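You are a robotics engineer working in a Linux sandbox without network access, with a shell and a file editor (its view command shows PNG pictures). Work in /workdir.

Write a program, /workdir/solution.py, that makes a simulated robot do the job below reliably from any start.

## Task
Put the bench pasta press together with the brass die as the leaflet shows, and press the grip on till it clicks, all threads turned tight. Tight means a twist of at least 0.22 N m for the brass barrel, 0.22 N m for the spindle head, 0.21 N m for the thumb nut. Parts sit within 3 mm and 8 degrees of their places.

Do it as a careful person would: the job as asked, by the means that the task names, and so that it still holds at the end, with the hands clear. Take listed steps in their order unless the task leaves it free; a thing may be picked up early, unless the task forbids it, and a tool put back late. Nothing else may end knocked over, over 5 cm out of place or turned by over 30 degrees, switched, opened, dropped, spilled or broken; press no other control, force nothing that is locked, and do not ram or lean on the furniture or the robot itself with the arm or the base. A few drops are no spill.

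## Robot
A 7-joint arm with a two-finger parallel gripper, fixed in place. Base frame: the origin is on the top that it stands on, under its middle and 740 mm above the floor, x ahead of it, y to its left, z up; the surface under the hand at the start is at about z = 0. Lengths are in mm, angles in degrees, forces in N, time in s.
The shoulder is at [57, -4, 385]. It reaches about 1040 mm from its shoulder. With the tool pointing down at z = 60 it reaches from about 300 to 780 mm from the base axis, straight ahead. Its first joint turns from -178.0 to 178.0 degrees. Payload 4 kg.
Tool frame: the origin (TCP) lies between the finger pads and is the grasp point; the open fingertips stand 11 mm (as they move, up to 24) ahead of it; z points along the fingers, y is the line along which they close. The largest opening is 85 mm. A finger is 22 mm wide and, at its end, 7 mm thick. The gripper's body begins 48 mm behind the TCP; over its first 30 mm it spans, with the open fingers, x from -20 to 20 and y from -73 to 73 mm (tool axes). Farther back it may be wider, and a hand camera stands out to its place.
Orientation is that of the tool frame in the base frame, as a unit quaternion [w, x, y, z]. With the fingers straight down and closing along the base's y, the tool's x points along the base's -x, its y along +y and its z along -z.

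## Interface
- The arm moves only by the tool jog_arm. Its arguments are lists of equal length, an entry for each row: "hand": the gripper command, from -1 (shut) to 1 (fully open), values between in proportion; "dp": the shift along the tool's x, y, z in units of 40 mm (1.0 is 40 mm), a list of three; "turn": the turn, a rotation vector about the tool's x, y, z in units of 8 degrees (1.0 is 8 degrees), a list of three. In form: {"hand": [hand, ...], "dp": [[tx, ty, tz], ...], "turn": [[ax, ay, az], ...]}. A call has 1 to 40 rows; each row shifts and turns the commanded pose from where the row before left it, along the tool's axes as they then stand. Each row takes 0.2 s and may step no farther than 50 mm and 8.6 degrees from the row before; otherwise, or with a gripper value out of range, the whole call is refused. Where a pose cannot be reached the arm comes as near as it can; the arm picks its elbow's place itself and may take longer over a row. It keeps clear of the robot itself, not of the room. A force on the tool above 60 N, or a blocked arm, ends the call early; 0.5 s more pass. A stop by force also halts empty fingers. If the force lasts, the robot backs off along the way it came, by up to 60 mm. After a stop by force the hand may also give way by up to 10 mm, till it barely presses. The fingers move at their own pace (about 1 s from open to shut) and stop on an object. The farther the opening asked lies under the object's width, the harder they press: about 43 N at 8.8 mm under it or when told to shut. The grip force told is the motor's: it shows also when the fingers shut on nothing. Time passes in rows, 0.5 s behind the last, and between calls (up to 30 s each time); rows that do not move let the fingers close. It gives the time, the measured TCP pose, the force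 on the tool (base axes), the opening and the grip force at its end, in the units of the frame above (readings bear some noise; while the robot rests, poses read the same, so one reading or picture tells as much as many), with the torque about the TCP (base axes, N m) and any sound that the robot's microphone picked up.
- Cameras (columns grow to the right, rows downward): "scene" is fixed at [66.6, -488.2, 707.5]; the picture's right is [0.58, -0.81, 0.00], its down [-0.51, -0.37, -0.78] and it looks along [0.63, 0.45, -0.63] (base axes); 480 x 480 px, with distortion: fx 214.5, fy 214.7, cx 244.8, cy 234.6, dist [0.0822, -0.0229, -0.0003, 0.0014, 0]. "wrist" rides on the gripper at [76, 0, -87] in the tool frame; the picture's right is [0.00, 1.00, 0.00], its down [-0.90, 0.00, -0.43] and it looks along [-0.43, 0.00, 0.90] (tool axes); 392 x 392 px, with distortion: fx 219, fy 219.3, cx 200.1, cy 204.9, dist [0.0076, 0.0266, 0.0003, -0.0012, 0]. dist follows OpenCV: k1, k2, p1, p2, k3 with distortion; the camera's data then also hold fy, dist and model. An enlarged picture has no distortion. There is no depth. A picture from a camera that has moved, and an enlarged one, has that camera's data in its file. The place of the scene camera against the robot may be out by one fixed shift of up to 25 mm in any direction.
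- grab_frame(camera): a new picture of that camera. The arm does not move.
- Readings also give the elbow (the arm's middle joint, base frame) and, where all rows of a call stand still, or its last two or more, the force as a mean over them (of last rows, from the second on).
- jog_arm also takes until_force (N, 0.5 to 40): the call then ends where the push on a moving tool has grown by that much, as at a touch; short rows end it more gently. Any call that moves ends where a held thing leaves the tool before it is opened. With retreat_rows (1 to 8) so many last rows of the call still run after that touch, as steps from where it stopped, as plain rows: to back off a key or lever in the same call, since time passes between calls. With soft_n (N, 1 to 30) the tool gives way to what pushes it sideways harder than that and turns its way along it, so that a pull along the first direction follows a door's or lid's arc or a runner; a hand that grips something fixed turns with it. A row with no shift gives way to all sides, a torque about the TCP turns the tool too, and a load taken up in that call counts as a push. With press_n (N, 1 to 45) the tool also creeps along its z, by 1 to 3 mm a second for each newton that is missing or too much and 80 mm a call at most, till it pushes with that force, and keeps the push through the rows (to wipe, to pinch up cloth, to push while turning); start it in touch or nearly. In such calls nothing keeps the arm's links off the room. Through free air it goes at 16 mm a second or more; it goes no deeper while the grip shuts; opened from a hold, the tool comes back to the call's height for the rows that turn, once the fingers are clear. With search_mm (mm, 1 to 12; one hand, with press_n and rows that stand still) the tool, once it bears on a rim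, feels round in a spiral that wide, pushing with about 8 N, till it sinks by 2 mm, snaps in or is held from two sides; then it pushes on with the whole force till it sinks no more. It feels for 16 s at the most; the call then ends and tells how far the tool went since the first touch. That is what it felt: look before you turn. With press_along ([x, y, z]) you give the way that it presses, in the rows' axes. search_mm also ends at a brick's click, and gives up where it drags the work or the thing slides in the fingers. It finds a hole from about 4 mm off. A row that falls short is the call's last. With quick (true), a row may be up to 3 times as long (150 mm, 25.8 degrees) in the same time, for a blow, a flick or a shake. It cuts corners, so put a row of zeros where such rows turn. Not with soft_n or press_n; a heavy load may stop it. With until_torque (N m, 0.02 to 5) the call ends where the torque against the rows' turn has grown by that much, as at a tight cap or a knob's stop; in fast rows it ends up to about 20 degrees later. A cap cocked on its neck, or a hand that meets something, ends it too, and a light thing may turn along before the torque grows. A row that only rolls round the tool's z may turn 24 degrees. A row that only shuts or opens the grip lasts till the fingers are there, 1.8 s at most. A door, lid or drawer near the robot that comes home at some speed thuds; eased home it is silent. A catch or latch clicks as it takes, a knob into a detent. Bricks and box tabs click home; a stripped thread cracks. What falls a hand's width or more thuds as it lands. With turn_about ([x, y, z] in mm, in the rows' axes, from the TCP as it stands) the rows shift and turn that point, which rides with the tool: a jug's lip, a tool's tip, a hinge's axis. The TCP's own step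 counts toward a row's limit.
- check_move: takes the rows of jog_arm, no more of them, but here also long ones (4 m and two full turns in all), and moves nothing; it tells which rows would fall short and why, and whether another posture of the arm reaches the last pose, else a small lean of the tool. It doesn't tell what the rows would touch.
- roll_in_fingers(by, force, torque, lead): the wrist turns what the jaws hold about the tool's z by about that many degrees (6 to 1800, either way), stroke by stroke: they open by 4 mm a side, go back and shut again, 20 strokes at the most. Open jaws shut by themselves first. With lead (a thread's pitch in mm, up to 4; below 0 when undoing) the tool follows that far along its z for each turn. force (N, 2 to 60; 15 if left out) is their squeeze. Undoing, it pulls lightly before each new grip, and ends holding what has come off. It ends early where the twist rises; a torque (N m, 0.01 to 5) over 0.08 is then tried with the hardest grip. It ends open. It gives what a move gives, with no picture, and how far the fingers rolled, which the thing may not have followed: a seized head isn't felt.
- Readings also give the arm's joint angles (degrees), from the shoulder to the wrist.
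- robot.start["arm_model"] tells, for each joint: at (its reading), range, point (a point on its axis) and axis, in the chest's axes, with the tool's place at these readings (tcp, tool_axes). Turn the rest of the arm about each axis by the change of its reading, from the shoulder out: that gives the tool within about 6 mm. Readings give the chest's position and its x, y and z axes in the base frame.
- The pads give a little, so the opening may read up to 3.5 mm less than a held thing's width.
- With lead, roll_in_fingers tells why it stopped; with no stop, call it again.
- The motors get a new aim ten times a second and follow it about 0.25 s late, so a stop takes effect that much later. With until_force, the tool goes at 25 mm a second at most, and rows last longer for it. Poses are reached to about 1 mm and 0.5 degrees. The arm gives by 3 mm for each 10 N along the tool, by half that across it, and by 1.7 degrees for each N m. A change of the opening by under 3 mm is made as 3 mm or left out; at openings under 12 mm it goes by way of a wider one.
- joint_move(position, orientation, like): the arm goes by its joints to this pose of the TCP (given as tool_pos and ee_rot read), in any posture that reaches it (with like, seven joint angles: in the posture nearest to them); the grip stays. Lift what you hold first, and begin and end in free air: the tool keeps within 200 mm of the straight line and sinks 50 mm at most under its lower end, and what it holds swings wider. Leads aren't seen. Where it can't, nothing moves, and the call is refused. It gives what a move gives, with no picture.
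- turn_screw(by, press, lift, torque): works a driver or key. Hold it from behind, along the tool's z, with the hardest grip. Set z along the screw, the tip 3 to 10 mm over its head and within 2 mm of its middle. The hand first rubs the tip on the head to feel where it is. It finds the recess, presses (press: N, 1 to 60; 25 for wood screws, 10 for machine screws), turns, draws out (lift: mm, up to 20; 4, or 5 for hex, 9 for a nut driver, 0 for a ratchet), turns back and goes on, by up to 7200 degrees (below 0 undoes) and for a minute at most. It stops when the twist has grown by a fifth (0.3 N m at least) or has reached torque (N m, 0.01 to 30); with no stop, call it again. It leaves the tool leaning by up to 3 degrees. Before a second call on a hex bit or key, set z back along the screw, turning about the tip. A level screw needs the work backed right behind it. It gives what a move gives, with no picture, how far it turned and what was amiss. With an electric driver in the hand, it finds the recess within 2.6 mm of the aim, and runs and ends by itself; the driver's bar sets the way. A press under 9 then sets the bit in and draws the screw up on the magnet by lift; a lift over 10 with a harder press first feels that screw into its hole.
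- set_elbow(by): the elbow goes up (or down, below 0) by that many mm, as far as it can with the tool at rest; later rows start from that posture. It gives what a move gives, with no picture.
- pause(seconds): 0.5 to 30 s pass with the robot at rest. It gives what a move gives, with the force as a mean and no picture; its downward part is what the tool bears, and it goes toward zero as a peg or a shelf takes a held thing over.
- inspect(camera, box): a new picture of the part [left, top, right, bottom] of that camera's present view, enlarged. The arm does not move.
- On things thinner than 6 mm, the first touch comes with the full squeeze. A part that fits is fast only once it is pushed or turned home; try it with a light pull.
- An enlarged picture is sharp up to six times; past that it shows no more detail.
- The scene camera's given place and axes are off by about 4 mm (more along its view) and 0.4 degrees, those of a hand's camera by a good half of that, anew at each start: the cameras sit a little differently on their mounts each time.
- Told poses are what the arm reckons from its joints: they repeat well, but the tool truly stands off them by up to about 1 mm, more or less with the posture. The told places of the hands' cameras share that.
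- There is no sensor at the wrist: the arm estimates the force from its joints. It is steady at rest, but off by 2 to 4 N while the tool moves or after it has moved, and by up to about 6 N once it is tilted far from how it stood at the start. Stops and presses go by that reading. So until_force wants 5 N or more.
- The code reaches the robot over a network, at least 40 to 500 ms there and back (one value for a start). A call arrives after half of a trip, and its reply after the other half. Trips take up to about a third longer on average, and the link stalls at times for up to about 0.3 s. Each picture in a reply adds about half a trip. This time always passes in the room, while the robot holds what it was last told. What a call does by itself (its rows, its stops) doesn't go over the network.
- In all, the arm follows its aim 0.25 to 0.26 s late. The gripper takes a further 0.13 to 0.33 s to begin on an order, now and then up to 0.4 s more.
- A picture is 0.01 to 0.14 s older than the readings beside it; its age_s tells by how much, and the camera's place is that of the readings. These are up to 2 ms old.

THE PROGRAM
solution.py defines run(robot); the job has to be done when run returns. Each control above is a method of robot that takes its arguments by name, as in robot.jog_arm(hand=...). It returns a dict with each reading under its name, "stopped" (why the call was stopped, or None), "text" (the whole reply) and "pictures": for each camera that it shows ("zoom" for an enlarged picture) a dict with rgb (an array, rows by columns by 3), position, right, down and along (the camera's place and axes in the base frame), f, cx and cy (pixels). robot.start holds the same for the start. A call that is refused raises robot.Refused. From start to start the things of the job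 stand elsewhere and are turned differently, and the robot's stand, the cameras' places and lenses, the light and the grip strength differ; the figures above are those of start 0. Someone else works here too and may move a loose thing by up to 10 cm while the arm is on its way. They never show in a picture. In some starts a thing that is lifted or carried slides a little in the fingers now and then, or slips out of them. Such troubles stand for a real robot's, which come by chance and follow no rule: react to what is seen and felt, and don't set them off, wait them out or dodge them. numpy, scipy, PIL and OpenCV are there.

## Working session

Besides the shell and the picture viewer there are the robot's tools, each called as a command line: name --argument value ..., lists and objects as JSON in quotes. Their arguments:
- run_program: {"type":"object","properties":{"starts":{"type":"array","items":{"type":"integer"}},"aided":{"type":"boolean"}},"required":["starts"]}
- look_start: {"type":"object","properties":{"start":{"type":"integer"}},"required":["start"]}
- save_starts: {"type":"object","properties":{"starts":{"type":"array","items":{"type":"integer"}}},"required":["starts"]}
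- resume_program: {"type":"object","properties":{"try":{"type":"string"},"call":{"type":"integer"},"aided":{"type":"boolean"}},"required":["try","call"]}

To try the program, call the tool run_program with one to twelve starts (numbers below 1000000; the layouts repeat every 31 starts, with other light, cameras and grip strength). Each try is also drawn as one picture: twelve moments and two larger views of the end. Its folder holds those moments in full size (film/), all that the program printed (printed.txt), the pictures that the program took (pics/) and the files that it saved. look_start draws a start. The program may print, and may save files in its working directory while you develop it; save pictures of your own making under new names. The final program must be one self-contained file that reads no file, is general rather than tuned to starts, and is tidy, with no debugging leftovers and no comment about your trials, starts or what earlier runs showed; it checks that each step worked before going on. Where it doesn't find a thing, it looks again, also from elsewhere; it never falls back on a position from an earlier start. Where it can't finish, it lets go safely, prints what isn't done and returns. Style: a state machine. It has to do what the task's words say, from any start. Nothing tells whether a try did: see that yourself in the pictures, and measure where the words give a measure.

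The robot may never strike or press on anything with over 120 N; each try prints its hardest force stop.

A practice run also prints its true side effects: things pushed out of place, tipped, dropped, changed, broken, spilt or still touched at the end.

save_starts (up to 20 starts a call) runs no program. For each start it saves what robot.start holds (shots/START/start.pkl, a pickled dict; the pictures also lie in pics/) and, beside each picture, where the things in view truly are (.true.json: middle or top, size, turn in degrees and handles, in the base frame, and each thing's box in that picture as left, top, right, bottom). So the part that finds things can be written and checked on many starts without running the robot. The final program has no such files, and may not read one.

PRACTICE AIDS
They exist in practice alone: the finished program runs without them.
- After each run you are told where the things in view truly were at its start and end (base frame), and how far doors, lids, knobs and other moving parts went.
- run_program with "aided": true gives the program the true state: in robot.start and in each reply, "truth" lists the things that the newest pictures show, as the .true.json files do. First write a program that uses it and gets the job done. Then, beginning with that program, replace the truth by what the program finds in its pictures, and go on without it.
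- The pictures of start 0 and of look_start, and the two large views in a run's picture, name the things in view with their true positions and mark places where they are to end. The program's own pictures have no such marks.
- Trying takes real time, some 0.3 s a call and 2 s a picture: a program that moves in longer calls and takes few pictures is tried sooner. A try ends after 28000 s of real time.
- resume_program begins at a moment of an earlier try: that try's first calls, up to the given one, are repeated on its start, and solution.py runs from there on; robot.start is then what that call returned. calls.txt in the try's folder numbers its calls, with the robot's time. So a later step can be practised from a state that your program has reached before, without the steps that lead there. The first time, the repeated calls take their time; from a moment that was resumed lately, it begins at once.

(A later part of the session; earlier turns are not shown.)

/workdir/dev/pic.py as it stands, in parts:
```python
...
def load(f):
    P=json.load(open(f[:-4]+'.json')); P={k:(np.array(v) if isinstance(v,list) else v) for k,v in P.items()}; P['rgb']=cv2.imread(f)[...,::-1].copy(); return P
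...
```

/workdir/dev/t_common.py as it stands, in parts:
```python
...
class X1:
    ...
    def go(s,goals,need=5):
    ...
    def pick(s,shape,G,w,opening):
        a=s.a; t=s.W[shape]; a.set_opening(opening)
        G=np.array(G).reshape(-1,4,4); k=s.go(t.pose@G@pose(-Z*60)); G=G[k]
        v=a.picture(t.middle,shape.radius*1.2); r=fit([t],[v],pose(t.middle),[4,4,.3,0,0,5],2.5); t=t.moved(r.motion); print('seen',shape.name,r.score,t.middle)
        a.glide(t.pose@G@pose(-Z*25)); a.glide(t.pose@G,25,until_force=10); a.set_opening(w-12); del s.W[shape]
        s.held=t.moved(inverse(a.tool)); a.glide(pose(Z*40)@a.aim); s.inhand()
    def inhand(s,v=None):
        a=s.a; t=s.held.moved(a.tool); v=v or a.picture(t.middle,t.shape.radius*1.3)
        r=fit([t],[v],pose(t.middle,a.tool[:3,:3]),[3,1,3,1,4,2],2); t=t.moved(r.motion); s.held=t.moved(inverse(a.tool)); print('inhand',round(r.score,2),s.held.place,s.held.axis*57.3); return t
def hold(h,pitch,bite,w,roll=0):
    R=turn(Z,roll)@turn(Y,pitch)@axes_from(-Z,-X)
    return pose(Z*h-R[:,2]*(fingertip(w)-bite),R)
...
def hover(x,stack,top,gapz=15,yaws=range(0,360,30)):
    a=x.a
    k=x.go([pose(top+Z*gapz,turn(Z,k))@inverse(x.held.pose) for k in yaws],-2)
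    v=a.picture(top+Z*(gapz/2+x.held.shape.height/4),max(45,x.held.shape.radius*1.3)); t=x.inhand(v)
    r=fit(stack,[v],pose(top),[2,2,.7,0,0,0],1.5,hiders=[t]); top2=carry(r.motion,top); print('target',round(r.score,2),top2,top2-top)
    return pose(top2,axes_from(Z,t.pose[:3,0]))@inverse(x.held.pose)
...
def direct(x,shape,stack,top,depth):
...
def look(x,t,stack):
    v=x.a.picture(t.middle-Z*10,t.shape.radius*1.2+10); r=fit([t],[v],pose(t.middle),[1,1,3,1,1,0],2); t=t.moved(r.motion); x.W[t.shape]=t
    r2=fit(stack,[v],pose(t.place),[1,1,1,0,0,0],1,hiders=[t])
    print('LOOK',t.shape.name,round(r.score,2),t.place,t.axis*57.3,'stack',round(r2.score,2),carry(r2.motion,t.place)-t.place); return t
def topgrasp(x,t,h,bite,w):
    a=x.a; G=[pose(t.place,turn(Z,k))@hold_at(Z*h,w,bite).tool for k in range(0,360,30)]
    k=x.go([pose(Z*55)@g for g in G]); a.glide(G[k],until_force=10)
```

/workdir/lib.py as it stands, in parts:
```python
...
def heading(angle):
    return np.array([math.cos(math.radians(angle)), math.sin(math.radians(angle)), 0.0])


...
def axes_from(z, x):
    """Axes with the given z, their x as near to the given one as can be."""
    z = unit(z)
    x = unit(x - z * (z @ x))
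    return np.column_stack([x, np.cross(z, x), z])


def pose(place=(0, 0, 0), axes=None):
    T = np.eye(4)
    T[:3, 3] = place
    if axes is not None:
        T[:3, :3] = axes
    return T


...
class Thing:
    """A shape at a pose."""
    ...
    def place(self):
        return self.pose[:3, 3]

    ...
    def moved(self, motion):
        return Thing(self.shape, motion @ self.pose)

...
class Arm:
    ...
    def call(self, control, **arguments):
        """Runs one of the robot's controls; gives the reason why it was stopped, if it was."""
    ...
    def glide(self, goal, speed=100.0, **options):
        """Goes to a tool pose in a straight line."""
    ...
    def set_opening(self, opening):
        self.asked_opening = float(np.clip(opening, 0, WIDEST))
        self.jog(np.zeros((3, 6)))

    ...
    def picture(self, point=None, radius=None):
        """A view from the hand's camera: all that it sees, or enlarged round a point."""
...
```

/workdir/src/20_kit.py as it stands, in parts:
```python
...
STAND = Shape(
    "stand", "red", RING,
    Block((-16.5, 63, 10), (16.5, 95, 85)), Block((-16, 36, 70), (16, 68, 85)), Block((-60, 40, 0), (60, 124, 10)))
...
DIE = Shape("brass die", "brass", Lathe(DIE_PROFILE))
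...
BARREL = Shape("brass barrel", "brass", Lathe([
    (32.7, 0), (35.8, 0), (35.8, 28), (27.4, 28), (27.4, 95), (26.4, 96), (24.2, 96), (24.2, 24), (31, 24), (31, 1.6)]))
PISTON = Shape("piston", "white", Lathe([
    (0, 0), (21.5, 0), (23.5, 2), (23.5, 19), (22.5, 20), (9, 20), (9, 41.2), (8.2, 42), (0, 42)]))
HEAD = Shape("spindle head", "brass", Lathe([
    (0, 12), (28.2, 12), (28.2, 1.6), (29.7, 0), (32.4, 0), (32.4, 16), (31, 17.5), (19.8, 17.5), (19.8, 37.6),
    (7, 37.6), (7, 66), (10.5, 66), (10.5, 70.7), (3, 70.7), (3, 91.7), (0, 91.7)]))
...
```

```bash
cd /workdir; cat src/60_plan.py dev/t_common.py dev/t_m1.py dev/t_survey.py dev/sv.py dev/dv.py dev/lay.py dev/build.sh
```

```text
# ---------------------------------------------------------------- planning grasps

STAND_OFF = 55.0
LIFT = 30.0


@dataclass(eq=False)
class Hold:
    """The tool's pose in a part's frame, with the width between the pads."""

    tool: np.ndarray
    width: float
    cost: float = 0.0

    def spun(self, angle):
        return Hold(pose(axes=turn(Z, angle)) @ self.tool, self.width, self.cost)


def hold_at(point, width, bite, pitch=0.0):
    """The hold with a point `bite` behind the fingertips, the tool leaning by `pitch` from the part's axis."""
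    axes = turn(Y, pitch) @ axes_from(-Z, -X)
    return Hold(pose(point - axes[:, 2] * (fingertip(width) - bite), axes), width)


def round_holds(shape, seats, balance):
    """The sound holds on a round part; a seat is a stretch (low, high, width) that the pads can bear on."""
    part, holds = [Thing(shape, pose(Z * 1000))], []
    for low, high, width in seats:
        line = np.arange(low + 0.5, high)[:, None] * Z
        for pitch in range(-130, 131, 10):
            for bite in (2, 5, 8, 12, 17):
                found = []
                for height in np.linspace(low + 2, high - 2, max(3, int(high - low) // 4)):
                    hold = hold_at(Z * height, width, bite, pitch)
                    x, _, z = carry(inverse(hold.tool), line).T
                    behind = fingertip(width) - z
                    depth = np.min([PAD_WIDTH / 2 - np.abs(x), behind, PAD_LENGTH - behind], axis=0)
                    contact = line[depth > 0.5, 2]
                    if len(contact) >= 8 and depth.max() >= 4:
                        hold.cost = 12 / len(contact) + 3 / depth.max() + abs(contact.mean() - balance) / 60
                        found.append(hold)
                if found:
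                    tools = part[0].pose @ np.array([hold.tool for hold in found])
                    free = hand_room(tools, width + 4, part) > 1
                    for back in (0, 15, 30):
                        free &= hand_room(tools @ pose(-Z * back), min(width + 12, WIDEST), part) > 3
                    found = [hold for hold, ok in zip(found, free) if ok]
                    holds += {min(found, key=lambda hold: hold.cost), found[len(found) // 2], found[-1]} if found else []
    return holds


@dataclass
class Reach:
    """A way to take hold of a thing or to let go of it."""

    tool: np.ndarray
    posture: np.ndarray
    opening: float
    cost: float


@dataclass
class Transfer:
    """How a part is taken, and the pose that it is brought to."""

    hold: Hold
    take: Reach
    goal: np.ndarray
    cost: float


def lean_cost(tools):
    """Nothing for a tool that points down, one for a level one."""
    return (1 + tools[..., 2, 2]) ** 2


class Planner:
    """Chooses grasps and set-downs that the arm can reach among the things about."""

    def __init__(self, model, things):
        self.model, self.things = model, things

    def reaches(self, tools, width, spare=(22, 11)):
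        """For each tool pose the best Reach, or None; the hand must be able to back out of it and to rise from it."""
        tools = np.reshape(tools, (-1, 4, 4))
        result = [None] * len(tools)
        live = np.flatnonzero(hand_room(tools, width, []) > 3.5)
        room, opening = np.full(len(live), -np.inf), np.zeros(len(live))
        for extra in spare:
            wide = min(width + extra, WIDEST)
            ways = [tools[live] @ pose(-Z * back) for back in (0, STAND_OFF / 2, STAND_OFF)]
            ways.append(pose(Z * LIFT) @ tools[live])
            free = np.min([hand_room(way, wide, self.things, table=False) for way in ways], axis=0)
            free[hand_room(tools[live], wide, []) < 3.5] = -np.inf
            better = (room < 6) & (free > room + 1)
            room[better], opening[better] = free[better], wide
        live, opening, room = live[room > 2], opening[room > 2], room[room > 2]
        q, index = self.model.postures(tools[live])
        if not len(q):
            return result
        at = tools[live][index]
        strain = self.model.strain(q)
        for way in (at @ pose(-Z * STAND_OFF), pose(Z * LIFT) @ at):
            moved, good = self.model.polish(q, way[:, :3, 3], way[:, :3, :3], 3)
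            good &= self.model.margin(moved).min(1) > 4
            strain = np.where(good, np.maximum(strain, self.model.strain(moved)), np.inf)
        strain[(arm_room(self.model, q, self.things) < 15) | (self_room(self.model, q) < 30)] = np.inf
        cost = strain + 1.5 * np.maximum(1 - room[index] / 14, 0) ** 2 + 0.3 * (opening[index] < width + 15)
        for k in np.argsort(-cost):
            if np.isfinite(cost[k]):
                result[live[index[k]]] = Reach(at[k], q[k], opening[index[k]], cost[k])
        return result

    def takes(self, thing, holds, spins):
        """The ways to take a thing, as (hold, reach) with the cheapest first; one for each of the holds."""
        found = []
        for width in {hold.width for hold in holds}:
            tried = [(k, hold.spun(spin)) for k, hold in enumerate(holds) if hold.width == width for spin in spins]
            tools = thing.pose @ np.array([hold.tool for _, hold in tried])
            level = np.flatnonzero((np.abs(tools[:, 2, 1]) < 0.45) & (tools[:, 2, 2] < -0.1))
            for k, reach in zip(level, self.reaches(tools[level], width)):
                if reach:
                    reach.cost += tried[k][1].cost + 3 * reach.tool[2, 1] ** 2 + lean_cost(reach.tool)
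                    found.append((*tried[k], reach))
        best = {}
        for k, hold, reach in sorted(found, key=lambda entry: entry[2].cost):
            best.setdefault(k, (hold, reach))
        return list(best.values())

    def set_down(self, hold, goals):
        """The best of some poses to leave a held part in, as (cost, pose), or None."""
        reaches = self.reaches(goals @ hold.tool, hold.width)
        costs = [reach.cost + lean_cost(reach.tool) if reach else np.inf for reach in reaches]
        best = int(np.argmin(costs))
        return (costs[best], goals[best]) if reaches[best] else None

    def transfer(self, takes, goals, tries=14):
        """The cheapest Transfer that begins with one of the takes and ends at one of the goals, or None."""
        def tilt_cost(hold):
            tools = goals[::5] @ hold.tool
            free = hand_room(tools, min(hold.width + 11, WIDEST), self.things) > 2
            return lean_cost(tools[free]).min() if free.any() else np.inf

        bounds = [reach.cost + tilt_cost(hold) for hold, reach in takes]
        best = None
        for k in np.argsort(bounds)[:tries]:
            if bounds[k] >= (best.cost - 0.1 if best else np.inf):
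                break
            hold, reach = takes[k]
            leave = self.set_down(hold, goals)
            if leave and (best is None or reach.cost + leave[0] < best.cost):
                best = Transfer(hold, reach, leave[1], reach.cost + leave[0])
        return best


np.set_printoptions(precision=2,suppress=True,linewidth=200)
def ax(az,tilt): return axes_from(heading(az)*math.sin(math.radians(tilt))+Z*math.cos(math.radians(tilt)),heading(az+90))
def at(s,c,R): return Thing(s,pose(np.array(c)-R@s.middle,R))
I3=np.eye(3)
class X1:
    def __init__(s,robot):
        s.a=Arm(robot)
        s.W={t.shape:t for t in [Thing(STAND,pose([389.4,300,0])),at(DIE,[282,270,9],I3),at(PISTON,[148,403,21],I3),at(NUT,[641,144,9.5],I3),at(CRANK,[541,183,14],turn(Z,-12)),at(BARREL,[353,91.5,32.6],ax(-157,97.3)),at(HEAD,[494,320,19.3],ax(62,111.5)),at(GRIP,[749.5,199,12.5],ax(-35,86)),at(REST,[608,217,6],turn(Z,8)),
           at(LEAFLET,[370,574,133],turn(Z,-4)@turn(X,-36)),Thing(ROBOT_MOUNT,np.eye(4))]}
        s.held=None
    def go(s,goals,need=5):
        a=s.a; goals=np.array(goals).reshape(-1,4,4)
        q,i=a.model.postures(goals); r=Router(a.model,list(s.W.values()),a.opening,s.held)
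        ok=r.room(q)>need; q,i=q[ok],i[ok]
        for k in np.argsort(a.model.strain(q)+np.abs(q-a.joints).max(1)/200)[:4]:
            st=r.route(a.joints,q[k])
            if st:
                try: a.follow(st)
                except Setback as e: print('REFUSED',e); continue
                return i[k]
        raise Setback('no way')
    def calibrate(s):
        a=s.a; V=[]; st=s.W[STAND]
        for h,yaws in ((340,(60,240)),(170,(240,120,0))):
            for yaw in yaws:
                s.go(pose(st.place+Z*h,axes_from(-Z,heading(yaw+170)))); V.append(a.picture(st.place+Z*95,55 if h<200 else 70))
        r=fit([st],V,pose(st.place+Z*90),[5,5,0,0,0,2],4,camera_slack=(3,.4)); a.mount_error=r.camera; s.W[STAND]=st.moved(r.motion)
        print('CAL',r.score,r.camera.round(5).tolist(),s.W[STAND].place)
    def pick(s,shape,G,w,opening):
        a=s.a; t=s.W[shape]; a.set_opening(opening)
        G=np.array(G).reshape(-1,4,4); k=s.go(t.pose@G@pose(-Z*60)); G=G[k]
        v=a.picture(t.middle,shape.radius*1.2); r=fit([t],[v],pose(t.middle),[4,4,.3,0,0,5],2.5); t=t.moved(r.motion); print('seen',shape.name,r.score,t.middle)
        a.glide(t.pose@G@pose(-Z*25)); a.glide(t.pose@G,25,until_force=10); a.set_opening(w-12); del s.W[shape]
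        s.held=t.moved(inverse(a.tool)); a.glide(pose(Z*40)@a.aim); s.inhand()
    def inhand(s,v=None):
        a=s.a; t=s.held.moved(a.tool); v=v or a.picture(t.middle,t.shape.radius*1.3)
        r=fit([t],[v],pose(t.middle,a.tool[:3,:3]),[3,1,3,1,4,2],2); t=t.moved(r.motion); s.held=t.moved(inverse(a.tool)); print('inhand',round(r.score,2),s.held.place,s.held.axis*57.3); return t
def hold(h,pitch,bite,w,roll=0):
    R=turn(Z,roll)@turn(Y,pitch)@axes_from(-Z,-X)
    return pose(Z*h-R[:,2]*(fingertip(w)-bite),R)
SEATS={BARREL:([(28,96,54.8)],38),HEAD:([(17.5,37.6,39),(0,16,64.8)],24),GRIP:([(30,50,26.5)],30)}
def plan_up(model,W,shape,spot):
    t=W[shape]; t.pose[:3,:3]=axes_from(t.axis,Z)
    P=Planner(model,[v for k,v in W.items() if k is not shape])
    H=round_holds(shape,*SEATS[shape]); T=P.takes(t,H,[-20,-10,0,10,20,160,170,180,190,200])
    tr=P.transfer(T,np.array([pose(spot,turn(Z,k)) for k in range(0,360,15)]))
    print(shape.name,len(H),len(T),tr and (tr.cost,tr.hold.width,tr.hold.cost,tr.hold.tool[:3,3],angle_between(tr.hold.tool[:3,2],-Z),angle_between(tr.take.tool[:3,2],-Z),tr.take.posture,tr.take.opening))
    return tr
def standup(x,shape,spot):
    a=x.a; tr=plan_up(a.model,x.W,shape,spot); w=tr.hold.width
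    x.pick(shape,[tr.hold.tool],w,tr.take.opening)
    goals=[pose(spot,turn(Z,k))@inverse(x.held.pose) for k in range(0,360,15)]
    k=x.go([pose(Z*30)@tr.goal@inverse(x.held.pose)]); t=x.inhand()
    goal=pose(spot,axes_from(Z,t.pose[:3,0]))@inverse(x.held.pose)
    a.glide(pose(Z*8)@goal); a.glide(pose(-Z*5)@goal,10,until_force=6); print('set at',x.held.moved(a.tool).place)
    a.set_opening(min(85,w+24)); a.glide(a.aim@pose(-Z*70)); x.W[shape]=Thing(shape,pose(spot)); x.held=None
def hover(x,stack,top,gapz=15,yaws=range(0,360,30)):
    a=x.a
    k=x.go([pose(top+Z*gapz,turn(Z,k))@inverse(x.held.pose) for k in yaws],-2)
    v=a.picture(top+Z*(gapz/2+x.held.shape.height/4),max(45,x.held.shape.radius*1.3)); t=x.inhand(v)
    r=fit(stack,[v],pose(top),[2,2,.7,0,0,0],1.5,hiders=[t]); top2=carry(r.motion,top); print('target',round(r.score,2),top2,top2-top)
    return pose(top2,axes_from(Z,t.pose[:3,0]))@inverse(x.held.pose)
def plan_mount(x,shape,place):
    t=x.W[shape]; t.pose[:3,:3]=axes_from(t.axis,Z)
    P=Planner(x.a.model,[v for k,v in x.W.items() if k is not shape])
    H=round_holds(shape,*SEATS[shape]); T=P.takes(t,H,[-20,-10,0,10,20,160,170,180,190,200])
    tr=P.transfer(T,np.array([pose(place,turn(Z,k)) for k in range(0,360,15)]))
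    print(shape.name,len(H),len(T),tr and (tr.cost,tr.hold.width,tr.hold.cost,tr.hold.tool[:3,3],tr.hold.tool[2,:3],angle_between(tr.hold.tool[:3,2],-Z),angle_between(tr.take.tool[:3,2],-Z),tr.take.posture,tr.take.opening))
    return tr
def direct(x,shape,stack,top,depth):
    a=x.a; tr=plan_mount(x,shape,top); w=tr.hold.width
    x.pick(shape,[tr.hold.tool],w,tr.take.opening)
    g=hover(x,stack,top,yaws=[bearing(tr.goal[:3,0])])
    a.glide(pose(Z*4)@g); a.glide(pose(-Z*depth)@g,15,until_force=8); print('AT',x.held.moved(a.tool).place-top)
    a.jog(np.zeros((4,6)),press_n=8,press_along=(-a.tool[2,:3]).tolist()); print('AT',x.held.moved(a.tool).place-top)
    t=x.inhand(); print('AT',t.place-top,t.axis*57.3)
    a.set_opening(min(85,w+22)); x.held=None; a.glide(a.aim@pose(-Z*70))
    return look(x,Thing(shape,pose([top[0],top[1],t.place[2]])),stack)
def look(x,t,stack):
    v=x.a.picture(t.middle-Z*10,t.shape.radius*1.2+10); r=fit([t],[v],pose(t.middle),[1,1,3,1,1,0],2); t=t.moved(r.motion); x.W[t.shape]=t
    r2=fit(stack,[v],pose(t.place),[1,1,1,0,0,0],1,hiders=[t])
    print('LOOK',t.shape.name,round(r.score,2),t.place,t.axis*57.3,'stack',round(r2.score,2),carry(r2.motion,t.place)-t.place); return t
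def topgrasp(x,t,h,bite,w):
    a=x.a; G=[pose(t.place,turn(Z,k))@hold_at(Z*h,w,bite).tool for k in range(0,360,30)]
    k=x.go([pose(Z*55)@g for g in G]); a.glide(G[k],until_force=10)
def run(robot):
    x=X1(robot); a=x.a; x.calibrate(); c=x.W[STAND].place; st=[x.W[STAND]]
    x.pick(DIE,[hold(12,0,8,53,r) for r in range(0,360,30)],53,77)
    g=hover(x,st,c+Z*100); a.glide(pose(Z*4)@g); a.glide(pose(-Z*12)@g,10,until_force=8); print('die at',x.held.moved(a.tool).place-c)
    a.jog(np.zeros((3,6)),press_n=10); print('die at',x.held.moved(a.tool).place-c)
    a.set_opening(70); x.held=None; a.glide(pose(Z*60)@a.aim); st.append(look(x,Thing(DIE,pose(c+Z*94)),st))
    t=direct(x,BARREL,st,c+Z*112,30)
    topgrasp(x,Thing(BARREL,pose([c[0],c[1],t.place[2]])),80,12,55)
    look(x,t,st)
    a.call('roll_in_fingers',by=360,force=30,torque=.4,lead=2); look(x,t,st)
    a.call('roll_in_fingers',by=1800,force=30,torque=.4,lead=2); look(x,Thing(BARREL,pose(c+Z*89)),st)
np.set_printoptions(precision=2,suppress=True,linewidth=200)
import pickle,time
def run(robot):
    a=Arm(robot); t0=time.time(); W=[Thing(ROBOT_MOUNT,np.eye(4))]; D={'views':[]}
    def keep(tag,v,**k): D['views'].append(dict(tag=tag,rgb=v.rgb,focal=v.focal,centre=v.centre,camera=v.camera,blocked=v.blocked,tool=a.tool,**k)); return v
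    def go(goals):
        goals=np.array(goals).reshape(-1,4,4); q,i=a.model.postures(goals); r=Router(a.model,W,a.opening)
        for k in np.argsort(a.model.effort(q,a.joints))[:4]:
            st=r.route(a.joints,q[k])
            if st: a.follow(st); return
        raise Setback('no way')
    def find():
        v=keep('start',a.picture())
        for p in spots(v,redness(v),70,50,.08)[:3]:
            c=keep('startzoom',a.picture(p,170)); sc=Scan(c,p,2.2,redness(c))
            (s,t),=sc.best(STAND,resting(STAND),p,50,range(0,360,10),1); s,t=sc.slide(t,10)
            r=fit([t],[c],pose(t.middle),[8,8,0,0,0,8],5); print('stand',s,r.score,t.place)
            if s>.65 and r.score>.5: return t.moved(r.motion)
    st=find()
    if st is None:
        p=a.tool[:3,3]; q,_=a.model.postures(pose([p[0],p[1],450],axes_from(-Z,p)),(0,)); q=q[np.argmin(a.model.strain(q))]
        for k in (90,-30,-150):
            q[6]=k; a.follow([q.copy()]); st=find()
            if st: break
    W+=[st,Thing(WALLS,st.pose)]; yaw=bearing(st.pose[:3,1])
    def down(h,face): return pose(st.place+Z*h,axes_from(-Z,-heading(face)))
    V=[]
    def station(h):
        q,_=a.model.postures(pose(st.place+Z*h,axes_from(-Z,st.place)),(0,)); return q[np.argmin(a.model.strain(q))]
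    def spin(h,j):
        q=station(h); q[6]=j; a.follow(Router(a.model,W,a.opening).route(a.joints,q))
    sg=np.sign(a.joints[6])
    for h,j in ((470,135),(470,-15),(170,-15),(170,-135),(170,105)):
        spin(h,sg*j); V.append(keep('cal',a.picture(st.place+Z*95,55 if h<200 else 70)))
    r=fit([st],V,pose(st.place+Z*90),[8,8,0,0,0,3],5,camera_slack=(3,.4)); a.mount_error=r.camera; st=st.moved(r.motion); W[1]=st
    print('CAL',r.score,r.camera[:3,3],st.place,time.time()-t0); D['stand']=st.pose; D['mount_error']=r.camera
    truth={}
    q=station(470); j0=wrap(q[6]+bearing(st.place)+180-yaw,120)+np.array([120,0,-120])*sg
    for f,j in enumerate(np.clip(j0,-168,168)):
        spin(470,j); print('face',wrap(bearing(-a.tool[:3,0])-yaw)); v=keep('over',a.picture()); 
        for t in robot.grab_frame(camera='wrist').get('truth',[]): truth[t['name']]=t
        hide=[st,W[0]]
        if 'leaflet' in truth:
            t=truth['leaflet']; R=turn(Z,t['yaw'])@turn(X,-36); hide.append(Thing(LEAFLET,pose(np.array(t['centre'])-R@LEAFLET.middle,R)))
        odd=oddness(v)*(v.cover(hide,3)==0)
        n=0
        for p in spots(v,odd,26,15,.08):
            u=carry(inverse(st.pose),p)
            if abs(u[0])<560 and -390<u[1]<330 and n<14 and (f==0 or n<9):
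                keep('spot',a.picture(p,85),spot=p); n+=1
    D['truth']=truth; pickle.dump(D,open('survey.pkl','wb')); print('time',time.time()-t0)
from lay import *
KS=sorted(int(f.split('/')[-1][:-4]) for f in glob.glob('/workdir/data/survey/*.pkl'))
def survey(k):
    D=pickle.load(open(f'/workdir/data/survey/{k}.pkl','rb')); V=[]
    for d in D['views']:
        v=View(d['rgb'],d['focal'],d['centre'],d['camera']); v.blocked=d['blocked']; v.tag=d['tag']; v.spot=d.get('spot'); v.tool=d['tool']; V.append(v)
    return Thing(STAND,D['stand']),V,{**truth(k),**D['truth']}
import sys,glob,json,time,pickle; sys.path[:0]=['/workdir','/workdir/dev']
from pic import load,mont
from lib import *
np.set_printoptions(precision=2,suppress=True,linewidth=160)
def mkview(P,corr=np.eye(4)):
    if isinstance(P,str): P=load(P)
    rgb=P['rgb']
    if 'dist' in P:
        K=np.array([[P['f'],0,P['cx']-.5],[0,P['fy'],P['cy']-.5],[0,0,1]]); K2=K.copy(); K2[1,1]=P['f']; rgb=cv2.undistort(rgb,K,np.array(P['dist']),None,K2)
    R=Rot.from_matrix(np.column_stack([P['right'],P['down'],P['along']])).as_matrix()
    return View(rgb,P['f'],(P['cx']-.5,P['cy']-.5),pose(P['position'],R)@corr)
def draw(v,things,s=1.2,sp=5,text=None,gamma=.8):
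    im=cv2.resize((255*(v.rgb[...,::-1]/255.)**gamma).astype('u1'),None,fx=s,fy=s,interpolation=cv2.INTER_CUBIC)
    for g in things:
        g=g if isinstance(g,list) else [g]
        _,px,_=v.trace(g,sp/v.scale(g[-1].middle),v.blocked)
        for p in ((px+.5)*s-.5): cv2.circle(im,tuple(np.round(p*8).astype(int)),6,(0,255,0),-1,cv2.LINE_AA,3)
    if text: cv2.putText(im,text,(3,14),0,.45,(0,255,255),1)
    return im
from dv import *
ST={0:(417,6,-45),1:(389,300,0),2:(390,251,0),3:(441,249,0),4:(489,-63,-45),5:(388,300,0),6:(339,304,0),7:(500,74,-135),8:(391,298,0),9:(390,297,0),10:(388,301,0),11:(250,-340,-90),12:(576,147,-135),13:(392,201,0),14:(67,487,45),16:(388,202,0),17:(421,-138,-45),18:(459,146,180),19:(392,249,0),20:(345,8,-45),21:(486,-66,-45),22:(390,300,0),23:(486,-62,-45),24:(455,-31,-45),25:(417,6,-45),27:(391,301,0),28:(288,302,0),30:(512,192,180)}
def stand(k): x,y,a=ST[k]; return Thing(STAND,pose([x,y,0],turn(Z,a)))
def truth(k):
    th={}
    for c in ('scene','wrist'):
        for t in json.load(open(f'/workdir/shots/{k}/pics/000_{c}.true.json'))['things']: th[t['name']]=t
    return th
def startview(k):
    s=pickle.load(open(f'/workdir/shots/{k}/start.pkl','rb')); v=mkview(f'/workdir/shots/{k}/pics/000_wrist.png')
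    w,x,y,z=s['ee_rot']; T=pose(s['tool_pos'],Rot.from_quat([x,y,z,w]).as_matrix())
    v.blocked=v.cover([fingers(T,85)],4)|cv2.dilate((v.rgb.sum(2)==0).astype('u1'),np.ones((5,5)))
    return v
#!/bin/bash
cd /workdir; cat src/*.py > lib.py; cat lib.py $@ > solution.py
```

```bash
cd /workdir; rm -rf runs/00* runs/014* runs/015* runs/016* runs/017*; dev/build.sh dev/t_common.py dev/t_m1.py; python -c "import solution"; cat dev/log.sh dev/mont.py dev/pic.py
```

```text
#!/bin/bash
d=${2:-$(ls -d /workdir/runs/* | tail -1)}; echo $d; grep -v '>> joint_move' $d/printed.txt | sed -E "s/, 'stopped in row [0-9]+': \"[^\"]*\"//; s/the force on the tool changed by as much as was asked; the commanded pose now lies on the row's line, as far along as the tool got/FORCE/; s/\{\} \[\]$//; s/'mean force'/mf/" | grep -v '^>> jog_arm {} [^{]*$' | cut -c1-${W:-520} | tail -n ${1:-40}
import sys,cv2,numpy as np
def mont(files,cols,out,scale=1.0,label=True):
    ims=[]
    for f in files:
        im=cv2.imread(f) if isinstance(f,str) else f
        im=cv2.resize(im,None,fx=scale,fy=scale,interpolation=cv2.INTER_CUBIC if scale>1 else cv2.INTER_AREA)
        if label and isinstance(f,str): cv2.putText(im,f.split('/')[-1][:-4],(3,14),0,.45,(0,255,255),1)
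        ims.append(im)
    h=max(i.shape[0] for i in ims); w=max(i.shape[1] for i in ims)
    rows=(len(ims)+cols-1)//cols; M=np.zeros((rows*h,cols*w,3),np.uint8)
    for k,i in enumerate(ims): M[k//cols*h:k//cols*h+i.shape[0],k%cols*w:k%cols*w+i.shape[1]]=i
    cv2.imwrite(out,M)
if __name__=='__main__':
    mont(sys.argv[3:],int(sys.argv[1]),'/workdir/tmp/m.png',float(sys.argv[2]))
import json,cv2,numpy as np,glob,sys
sys.path.insert(0,'/workdir/dev')
from mont import mont
from base import *
def load(f):
    P=json.load(open(f[:-4]+'.json')); P={k:(np.array(v) if isinstance(v,list) else v) for k,v in P.items()}; P['rgb']=cv2.imread(f)[...,::-1].copy(); return P
def proj(P,W):
    q=(W-P['position'])@np.column_stack([P['right'],P['down'],P['along']]); x=q[...,0]/q[...,2]; y=q[...,1]/q[...,2]
    k=P.get('dist',np.zeros(5)); r2=x*x+y*y; d=1+k[0]*r2+k[1]*r2*r2
    return np.stack([P['cx']+P['f']*(x*d+2*k[2]*x*y+k[3]*(r2+2*x*x)),P['cy']+P.get('fy',P['f'])*(y*d+k[2]*(r2+2*y*y)+2*k[3]*x*y)],-1)
def ortho(P,o,ex,ey,xr,yr,res,grid,gamma=1):
    xs=np.arange(xr[0],xr[1],res); ys=np.arange(yr[1],yr[0],-res); X,Y=np.meshgrid(xs,ys)
    uv=proj(P,np.asarray(o)+X[...,None]*np.asarray(ex)+Y[...,None]*np.asarray(ey)).astype('f4')-.5
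    im=cv2.remap(P['rgb'],uv[...,0],uv[...,1],cv2.INTER_CUBIC)[...,::-1]; im=(255*(im/255.)**gamma).astype('u1').copy(); ov=im.copy()
    for x in range(int(np.ceil(xr[0]/grid))*grid,xr[1],grid):
        u=int(round((x-xr[0])/res)); cv2.line(ov,(u,0),(u,9999),(0,255,0),1); cv2.putText(im,str(x),(u-8,len(ys)-4),0,.35,(0,255,255),1)
    for y in range(int(np.ceil(yr[0]/grid))*grid,yr[1],grid):
        v=int(round((yr[1]-y)/res)); cv2.line(ov,(0,v),(9999,v),(0,255,0),1); cv2.putText(im,str(y),(2,v+3),0,.35,(0,255,255),1)
    return cv2.addWeighted(im,.8,ov,.2,0)
```

run_program --starts '[1]'

```text
start 1: the program ran to its end; ended at 188 s after 60 calls; force stops 0; side effects: none; picture: runs/018_start1/film.png
truly, at the start (base frame, mm): brass die middle [282.0, 270.0, 9.0], turned -134.0 degrees; piston middle [148.0, 403.0, 21.0], turned -80.0 degrees; crank arm middle [541.0, 183.0, 14.0], turned -12.0 degrees; brass barrel middle [354.0, 92.0, 33.0], turned -157.0 degrees; spindle head middle [495.0, 321.0, 19.0], turned 27.0 degrees; thumb nut middle [641.0, 144.0, 10.0], turned -93.0 degrees; wooden grip middle [750.0, 199.0, 13.0], turned 145.0 degrees; leaflet middle [370.0, 574.0, 133.0], turned -4.0 degrees; blue die middle [120.0, 210.0, 9.0], turned 0.0 degrees
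truly, at the end (base frame, mm): brass die middle [390.0, 300.0, 103.0], turned -165.0 degrees; piston middle [148.0, 403.0, 21.0], turned -80.0 degrees; crank arm middle [541.0, 183.0, 14.0], turned -12.0 degrees; brass barrel middle [390.0, 300.0, 138.0], turned -44.0 degrees; spindle head middle [495.0, 321.0, 19.0], turned 27.0 degrees; thumb nut middle [641.0, 144.0, 10.0], turned -93.0 degrees; wooden grip middle [750.0, 199.0, 13.0], turned 145.0 degrees; leaflet middle [370.0, 574.0, 133.0], turned -4.0 degrees; crank rest middle [608.0, 217.0, 6.0], turned 8.0 degrees; blue die middle [120.0, 210.0, 9.0], turned 0.0 degrees
CAL 0.6903534952671986 [[1.0, 0.00247, 2e-05, -1.04914], [-0.00247, 0.99999, 0.0047, 2.10747], [-1e-05, -0.0047, 0.99999, 2.16179], [0.0, 0.0, 0.0, 1.0]] [389.29 299.64  -0.  ]
seen brass die 0.9403974090981466 [281.59 270.04   8.92]
inhand 0.97 [-0.29 -0.37 24.66] [  0.07  -0.2  -57.3 ]
inhand 0.89 [-0.37 -0.6  24.55] [  0.17  -0.19 -57.3 ]
target 0.67 [389.58 299.89 100.47] [0.29 0.25 0.47]
die at [ 0.21  0.1  95.85]
die at [ 0.37  0.24 95.75]
LOOK brass die 0.9 [389.63 300.21  93.51] [ 0.16 -0.06 57.3 ] stack 0.79 [ 0.19  0.25 -0.52]
brass barrel 375 122 (np.float64(2.757275241550353), 54.8, np.float64(0.9642956166892538), array([ 7.24, -2.63, 44.64]), array([-0.98,  0.  ,  0.17]), 100.0, 19.951785445447143, array([ -0.1 ,  51.87,   0.01, 124.26, -49.6 ,  22.27,  75.18]), np.float64(76.8))
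seen brass barrel 0.706405922543239 [353.16  91.56  32.85]
inhand 0.67 [45.87  0.28 -0.48] [-56.52  -0.25   9.4 ]
inhand 0.49 [46.53  0.51 -0.6 ] [-56.56  -0.2    9.17]
target 0.79 [389.88 298.24 111.6 ] [ 0.59 -1.4  -0.4 ]
AT [  0.89  -0.93 -15.97]
AT [  0.89  -0.93 -15.97]
inhand 0.2 [46.9   0.63 -0.22] [-56.59  -0.37   8.99]
AT [  0.59  -0.58 -16.27] [ 0.47 -0.53 57.3 ]
LOOK brass barrel 0.47 [389.67 300.01  94.64] [ 0.75 -0.97 57.29] stack 0.76 [ 0.46  0.4  -0.34]
LOOK brass barrel 0.78 [389.08 299.52  94.42] [ 0.04 -0.27 57.3 ] stack 0.68 [-0.05 -0.44 -1.95]
LOOK brass barrel 0.74 [389.5  299.7   95.28] [-0.3  -0.66 57.3 ] stack 0.83 [0.51 0.11 0.28]
LOOK brass barrel 0.72 [389.67 299.7   91.02] [ 0.56 -0.47 57.3 ] stack 0.92 [0.15 0.18 0.13]
```

```bash
cd /workdir; ls runs/018_start1 runs/018_start1/pics; grep -v '>> joint_move' runs/018_start1/log.txt | cut -c1-700 | tail -22
```

```text
runs/018_start1:
calls.txt
film
film.png
log.txt
pics
printed.txt
solution.py

runs/018_start1/pics:
000_scene.json
000_scene.png
000_wrist.json
000_wrist.png
002_zoom.json
002_zoom.png
005_zoom.json
005_zoom.png
007_zoom.json
007_zoom.png
010_zoom.json
010_zoom.png
013_zoom.json
013_zoom.png
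018_zoom.json
018_zoom.png
024_zoom.json
024_zoom.png
027_zoom.json
027_zoom.png
034_zoom.json
034_zoom.png
039_zoom.json
039_zoom.png
045_zoom.json
045_zoom.png
054_zoom.json
054_zoom.png
059_zoom.json
059_zoom.png
062_zoom.json
062_zoom.png
069_zoom.json
069_zoom.png
072_zoom.json
072_zoom.png
075_zoom.json
075_zoom.png
>> jog_arm {} 2 41.4 [281.6, 269.1, 64.7] [-0.1, 0.2, -3.3] [0.02, 0.13, -0.07] 52.3 35.8 [34, 48, -22, 125, 60, 19, 71] {} []
>> jog_arm {} 1 46.0 [388.8, 300.5, 128.1] [0.7, 0.2, -3.1] [0.2, 0.11, 0.09] 52.3 35.9 [25, 45, -26, 106, 31, 37, 80] {} []
>> jog_arm {'until_force': 8} 8 48.0 [389.5, 300.5, 120.4] [1.3, 0.6, -3.4] [0.07, 0.16, 0.04] 52.3 35.9 [25, 45, -26, 106, 32, 36, 79] {'stopped': "stopped in row 8: the force on the tool changed by as much as was asked; the commanded pose now lies on the row's line, as far along as the tool got"} []
>> jog_arm {'press_n': 10} 3 49.3 [389.6, 300.6, 120.3] [-0.7, -1.7, 7.2] [0.03, 0.21, 0.04] 52.3 35.7 [25, 45, -26, 106, 32, 36, 79] {'mean force': [-0.72, -1.71, 7.49]} []
>> jog_arm {} 3 51.3 [389.6, 300.6, 120.4] [1.8, -0.2, -0.7] [0.23, 0.24, -0.04] 70.8 0.0 [25, 46, -26, 106, 32, 36, 79] {'mean force': [1.81, -0.28, -1.03]} []
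>> jog_arm {} 4 52.7 [389.9, 300.0, 175.4] [-0.3, -0.1, 0.5] [0.28, 0.12, -0.04] 70.8 0.1 [22, 40, -30, 104, 28, 44, 83] {} []
>> jog_arm {} 3 55.6 [390.0, 300.1, 174.9] [-0.3, -0.1, 0.6] [0.27, 0.1, -0.02] 76.8 0.0 [22, 40, -30, 104, 28, 44, 83] {'mean force': [-0.26, -0.05, 0.47]} []
>> jog_arm {} 2 61.6 [361.2, 82.8, 63.8] [-1.0, 0.7, -1.0] [0.21, -0.11, 0.18] 76.8 0.1 [-4, 48, -4, 124, -36, 23, 62] {} []
>> jog_arm {'until_force': 10} 6 63.4 [355.9, 89.7, 39.9] [0.1, -0.8, -0.5] [0.23, 0.12, 0.15] 76.8 0.1 [-6, 52, -7, 124, -38, 18, 64] {} []
>> jog_arm {} 3 65.3 [355.8, 89.9, 40.0] [-0.2, 0.2, -1.2] [0.24, 0.09, 0.17] 54.0 36.3 [-6, 52, -7, 124, -38, 18, 64] {'mean force': [-0.12, -0.23, -0.58]} []
>> jog_arm {} 2 66.3 [356.2, 89.8, 80.3] [-0.1, 1.2, -6.6] [-0.16, -0.04, -0.02] 54.0 36.1 [-3, 45, -4, 125, -36, 25, 60] {} []
REFUSED joint_move it found no way there; nothing moved
>> jog_arm {} 9 70.7 [333.8, 222.3, 199.7] [-1.8, -1.3, -7.8] [0.48, 0.06, -0.36] 54.0 36.1 [2, 49, 1, 111, -48, 71, 20] {} []
>> jog_arm {} 9 73.0 [392.3, 293.6, 282.3] [-3.5, -2.0, -8.7] [0.6, 0.4, -0.74] 54.0 35.4 [-2, 69, -6, 99, -67, 99, -14] {} []
>> jog_arm {} 1 76.7 [392.9, 292.8, 161.7] [-2.0, -0.4, -8.1] [0.54, 0.52, -0.28] 54.0 35.7 [-8, 87, -15, 87, -58, 90, -13] {} []
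>> jog_arm {'until_force': 8} 12 79.2 [393.6, 292.3, 142.0] [-1.4, -0.9, -6.1] [0.67, 0.32, -0.4] 54.0 35.9 [-8, 90, -15, 84, -57, 91, -13] {'stopped': "stopped in row 10: the force on the tool changed by as much as was asked; the commanded pose now lies on the row's line, as far along as the tool got"} []
>> jog_arm {'press_n': 8, 'press_along': [0.9856582843487882, 0.0029370746736250286, -0.16872794696482293]} 4 80.6 [393.6, 292.3, 142.0] [-3.0, -2.7, 4.1] [0.41, 0.39, -0.48] 54.0 35.4 [-8, 90, -15, 84, -57, 91, -13] {'mean force': [-2.85, -2.63, 2.82]} []
>> jog_arm {} 3 83.3 [393.6, 292.3, 141.9] [-2.2, -1.4, -1.3] [0.49, 0.17, -0.57] 77.5 0.0 [-8, 90, -15, 84, -57, 91, -13] {'mean force': [-2.08, -1.29, -2.36]} []
>> jog_arm {} 4 84.7 [422.5, 228.4, 126.2] [-2.7, -0.5, -3.1] [0.58, 0.44, -0.48] 77.5 0.1 [-13, 91, -12, 76, -53, 98, -17] {} []
>> jog_arm {'until_force': 10} 3 94.4 [389.3, 299.7, 182.2] [0.1, 0.2, 0.0] [0.03, 0.12, 0.07] 77.5 0.1 [42, 35, -1, 104, 0, 41, 17] {} []
>> roll_in_fingers {'by': 360, 'force': 30, 'torque': 0.4, 'lead': 2} 0 118.1 [390.2, 300.1, 180.1] [1.1, 0.4, 0.6] [0.12, 0.28, 0.06] 68.9 0.1 [69, 40, 41, 106, -35, 48, -130] {'mean force': [1.05, 0.21, 0.5], 'fingers rolled': 360.0, 'strokes': 3} []
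>> roll_in_fingers {'by': 1800, 'force': 30, 'torque': 0.4, 'lead': 2} 0 188.0 [390.1, 300.0, 177.0] [0.9, 1.5, -1.7] [-0.11, 0.22, -0.11] 67.9 0.1 [58, 36, 23, 106, -21, 41, -91] {'stopped': 'the twist at the wrist rose to the torque asked for', 'mean force': [0.62, 1.88, -1.55], 'fingers rolled': 705.0, 'strokes': 6} []
```

View /workdir/runs/018_start1/film.png

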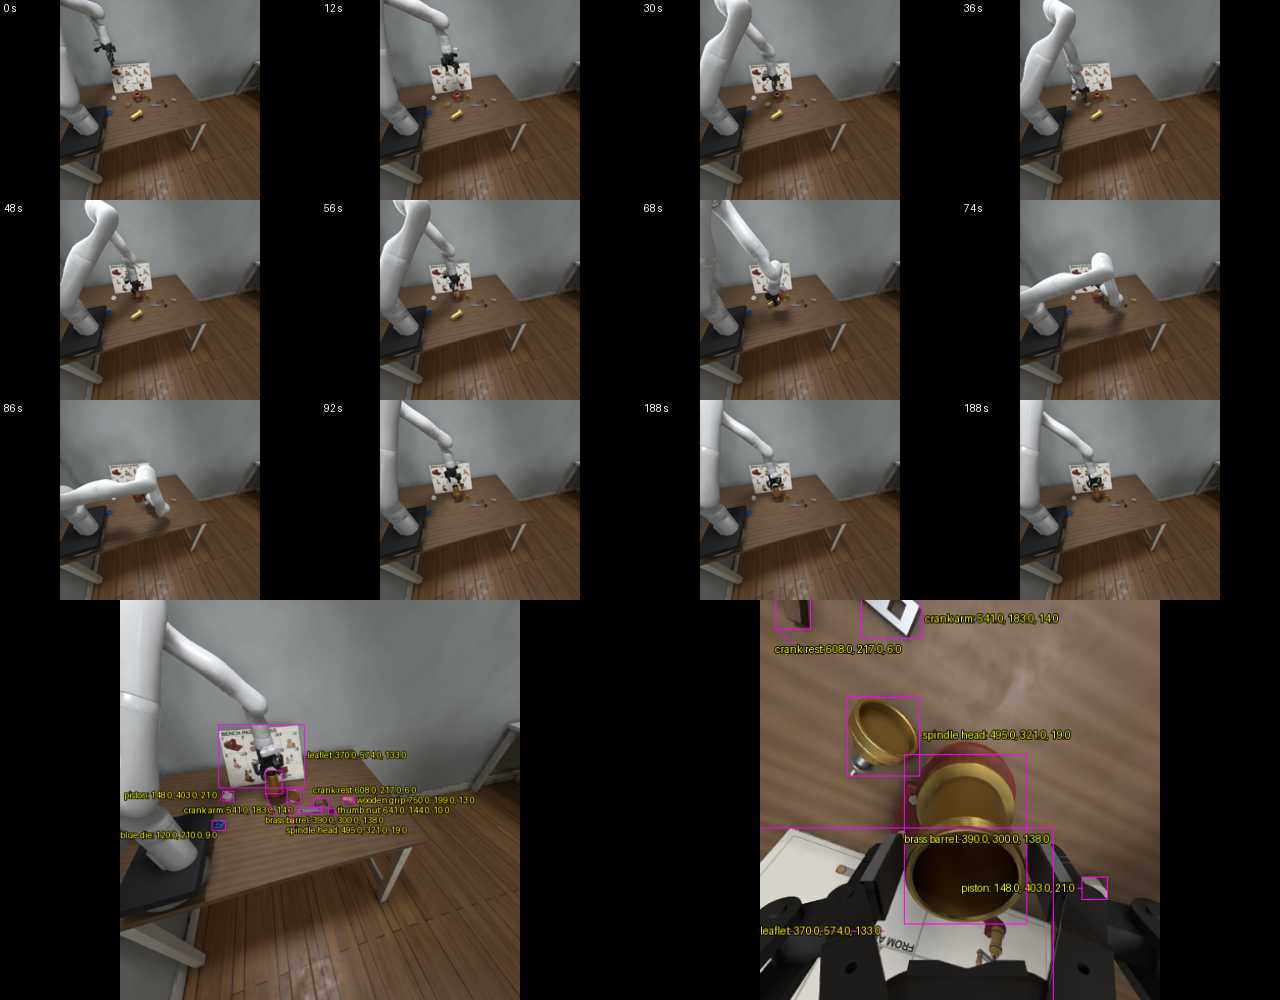

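```bash
cd /workdir; tail -4 runs/018_start1/calls.txt | cut -c1-200
cat > dev/t_res.py <<'E'
import pickle
def resumed(robot):
    now=robot.start; robot.start=pickle.load(open('/workdir/shots/1/start.pkl','rb')); x=X1(robot); a=x.a
    a.call('pause',seconds=.5); a.aim=a.tool; a.asked_opening=a.opening
    a.mount_error=np.array([[1.0, 0.00247, 2e-05, -1.04914], [-0.00247, 0.99999, 0.0047, 2.10747], [-1e-05, -0.0047, 0.99999, 2.16179], [0.0, 0.0, 0.0, 1.0]])
    a.mount_error[:3,:3]=Rot.from_matrix(a.mount_error[:3,:3]).as_matrix()
    c=np.array([389.5,299.8,0]); x.W[STAND]=Thing(STAND,pose(c)); x.W[DIE]=Thing(DIE,pose(c+Z*94)); x.W[BARREL]=Thing(BARREL,pose(c+Z*90))
    return x,a,c
E
cat > dev/t_m2.py <<'E'
def run(robot):
    x,a,c=resumed(robot); st=[x.W[k] for k in (STAND,DIE,BARREL)]
    a.set_opening(77); a.glide(pose(Z*60)@a.aim)
    x.pick(PISTON,[hold(34,0,6,18,r) for r in range(0,360,30)],18,40)
    g=hover(x,st,c+Z*186); a.glide(pose(Z*4)@g); a.glide(pose(-Z*31)@g,15,until_force=8); print('piston at',x.held.moved(a.tool).place-c)
    x.inhand(); a.set_opening(30); x.held=None; a.glide(pose(Z*60)@a.aim); a.picture(c+Z*170,50)
    x.go([pose(c+Z*330+heading(k)*76,axes_from(-Z,-heading(k))) for k in range(0,360,30)]); a.picture(c+Z*170,50)
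    t=direct(x,HEAD,st,c+Z*186,20)
    topgrasp(x,Thing(HEAD,pose([c[0],c[1],t.place[2]])),31,6,39)
    look(x,t,st)
E
dev/build.sh dev/t_common.py dev/t_res.py dev/t_m2.py; python -c "import solution"
```

```text
56 118.1 s roll_in_fingers
57 118.2 s inspect
58 188.0 s roll_in_fingers
59 188.1 s inspect
```

resume_program --try "018_start1" --call 59

```text
start 1: the program ran to its end; ended at 263 s after 50 calls; force stops 0; side effects: none; picture: runs/019_start1/film.png
truly, at the start (base frame, mm): brass die middle [282.0, 270.0, 9.0], turned -134.0 degrees; piston middle [148.0, 403.0, 21.0], turned -80.0 degrees; crank arm middle [541.0, 183.0, 14.0], turned -12.0 degrees; brass barrel middle [354.0, 92.0, 33.0], turned -157.0 degrees; spindle head middle [495.0, 321.0, 19.0], turned 27.0 degrees; thumb nut middle [641.0, 144.0, 10.0], turned -93.0 degrees; wooden grip middle [750.0, 199.0, 13.0], turned 145.0 degrees; leaflet middle [370.0, 574.0, 133.0], turned -4.0 degrees; blue die middle [120.0, 210.0, 9.0], turned 0.0 degrees
truly, at the end (base frame, mm): crank arm middle [541.0, 183.0, 14.0], turned -12.0 degrees; brass barrel middle [390.0, 300.0, 138.0], turned -46.0 degrees; spindle head middle [390.0, 300.0, 226.0], turned -30.0 degrees; thumb nut middle [641.0, 144.0, 10.0], turned -93.0 degrees; wooden grip middle [750.0, 199.0, 13.0], turned 145.0 degrees; leaflet middle [370.0, 574.0, 133.0], turned -4.0 degrees; crank rest middle [608.0, 217.0, 6.0], turned 8.0 degrees; blue die middle [120.0, 210.0, 9.0], turned 0.0 degrees
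seen piston 0.8122093552719701 [146.16 402.93  20.66]
inhand 0.86 [ 0.93  0.39 51.91] [ -0.09  -0.19 -57.3 ]
inhand 0.89 [ 1.09  0.6  51.8 ] [ -0.21  -0.12 -57.3 ]
target 0.67 [388.96 299.96 185.79] [-0.54  0.16 -0.21]
piston at [ -0.54  -0.01 154.49]
inhand 0.53 [-1.79  0.09 52.93] [  2.87   0.59 -57.23]
spindle head 382 106 (np.float64(2.399676427017321), 39, np.float64(1.4036840113209959), array([14.07, -2.48, 38.12]), array([ 0.98,  0.  , -0.17]), 80.0, 32.99482304858732, array([46.48, 77.58,  0.02, 47.46, 17.74, 83.61, 10.06]), np.float64(61.0))
seen spindle head 0.743103731423471 [493.36 319.22  18.75]
inhand 0.66 [-34.6   -0.69  20.83] [ 56.34   0.42 -10.42]
inhand 0.67 [-34.75  -0.81  21.22] [ 56.19   0.35 -11.21]
target 0.0 [389.5 299.8 186. ] [0. 0. 0.]
AT [-0.38  0.43 -7.34]
AT [-0.47  0.61 -7.39]
inhand 0.72 [-34.29  -1.13  20.55] [ 56.07   0.48 -11.82]
AT [-0.4  -0.04 -6.82] [ 0.83 -0.84 57.29]
LOOK spindle head 0.72 [389.29 299.99 178.77] [ 0.11  0.06 57.3 ] stack 0.67 [-0.13 -0.23 -1.56]
LOOK spindle head 0.76 [390.1  299.25 179.25] [-0.21  0.14 57.3 ] stack 0.71 [ 0.25 -0.07 -0.05]
```

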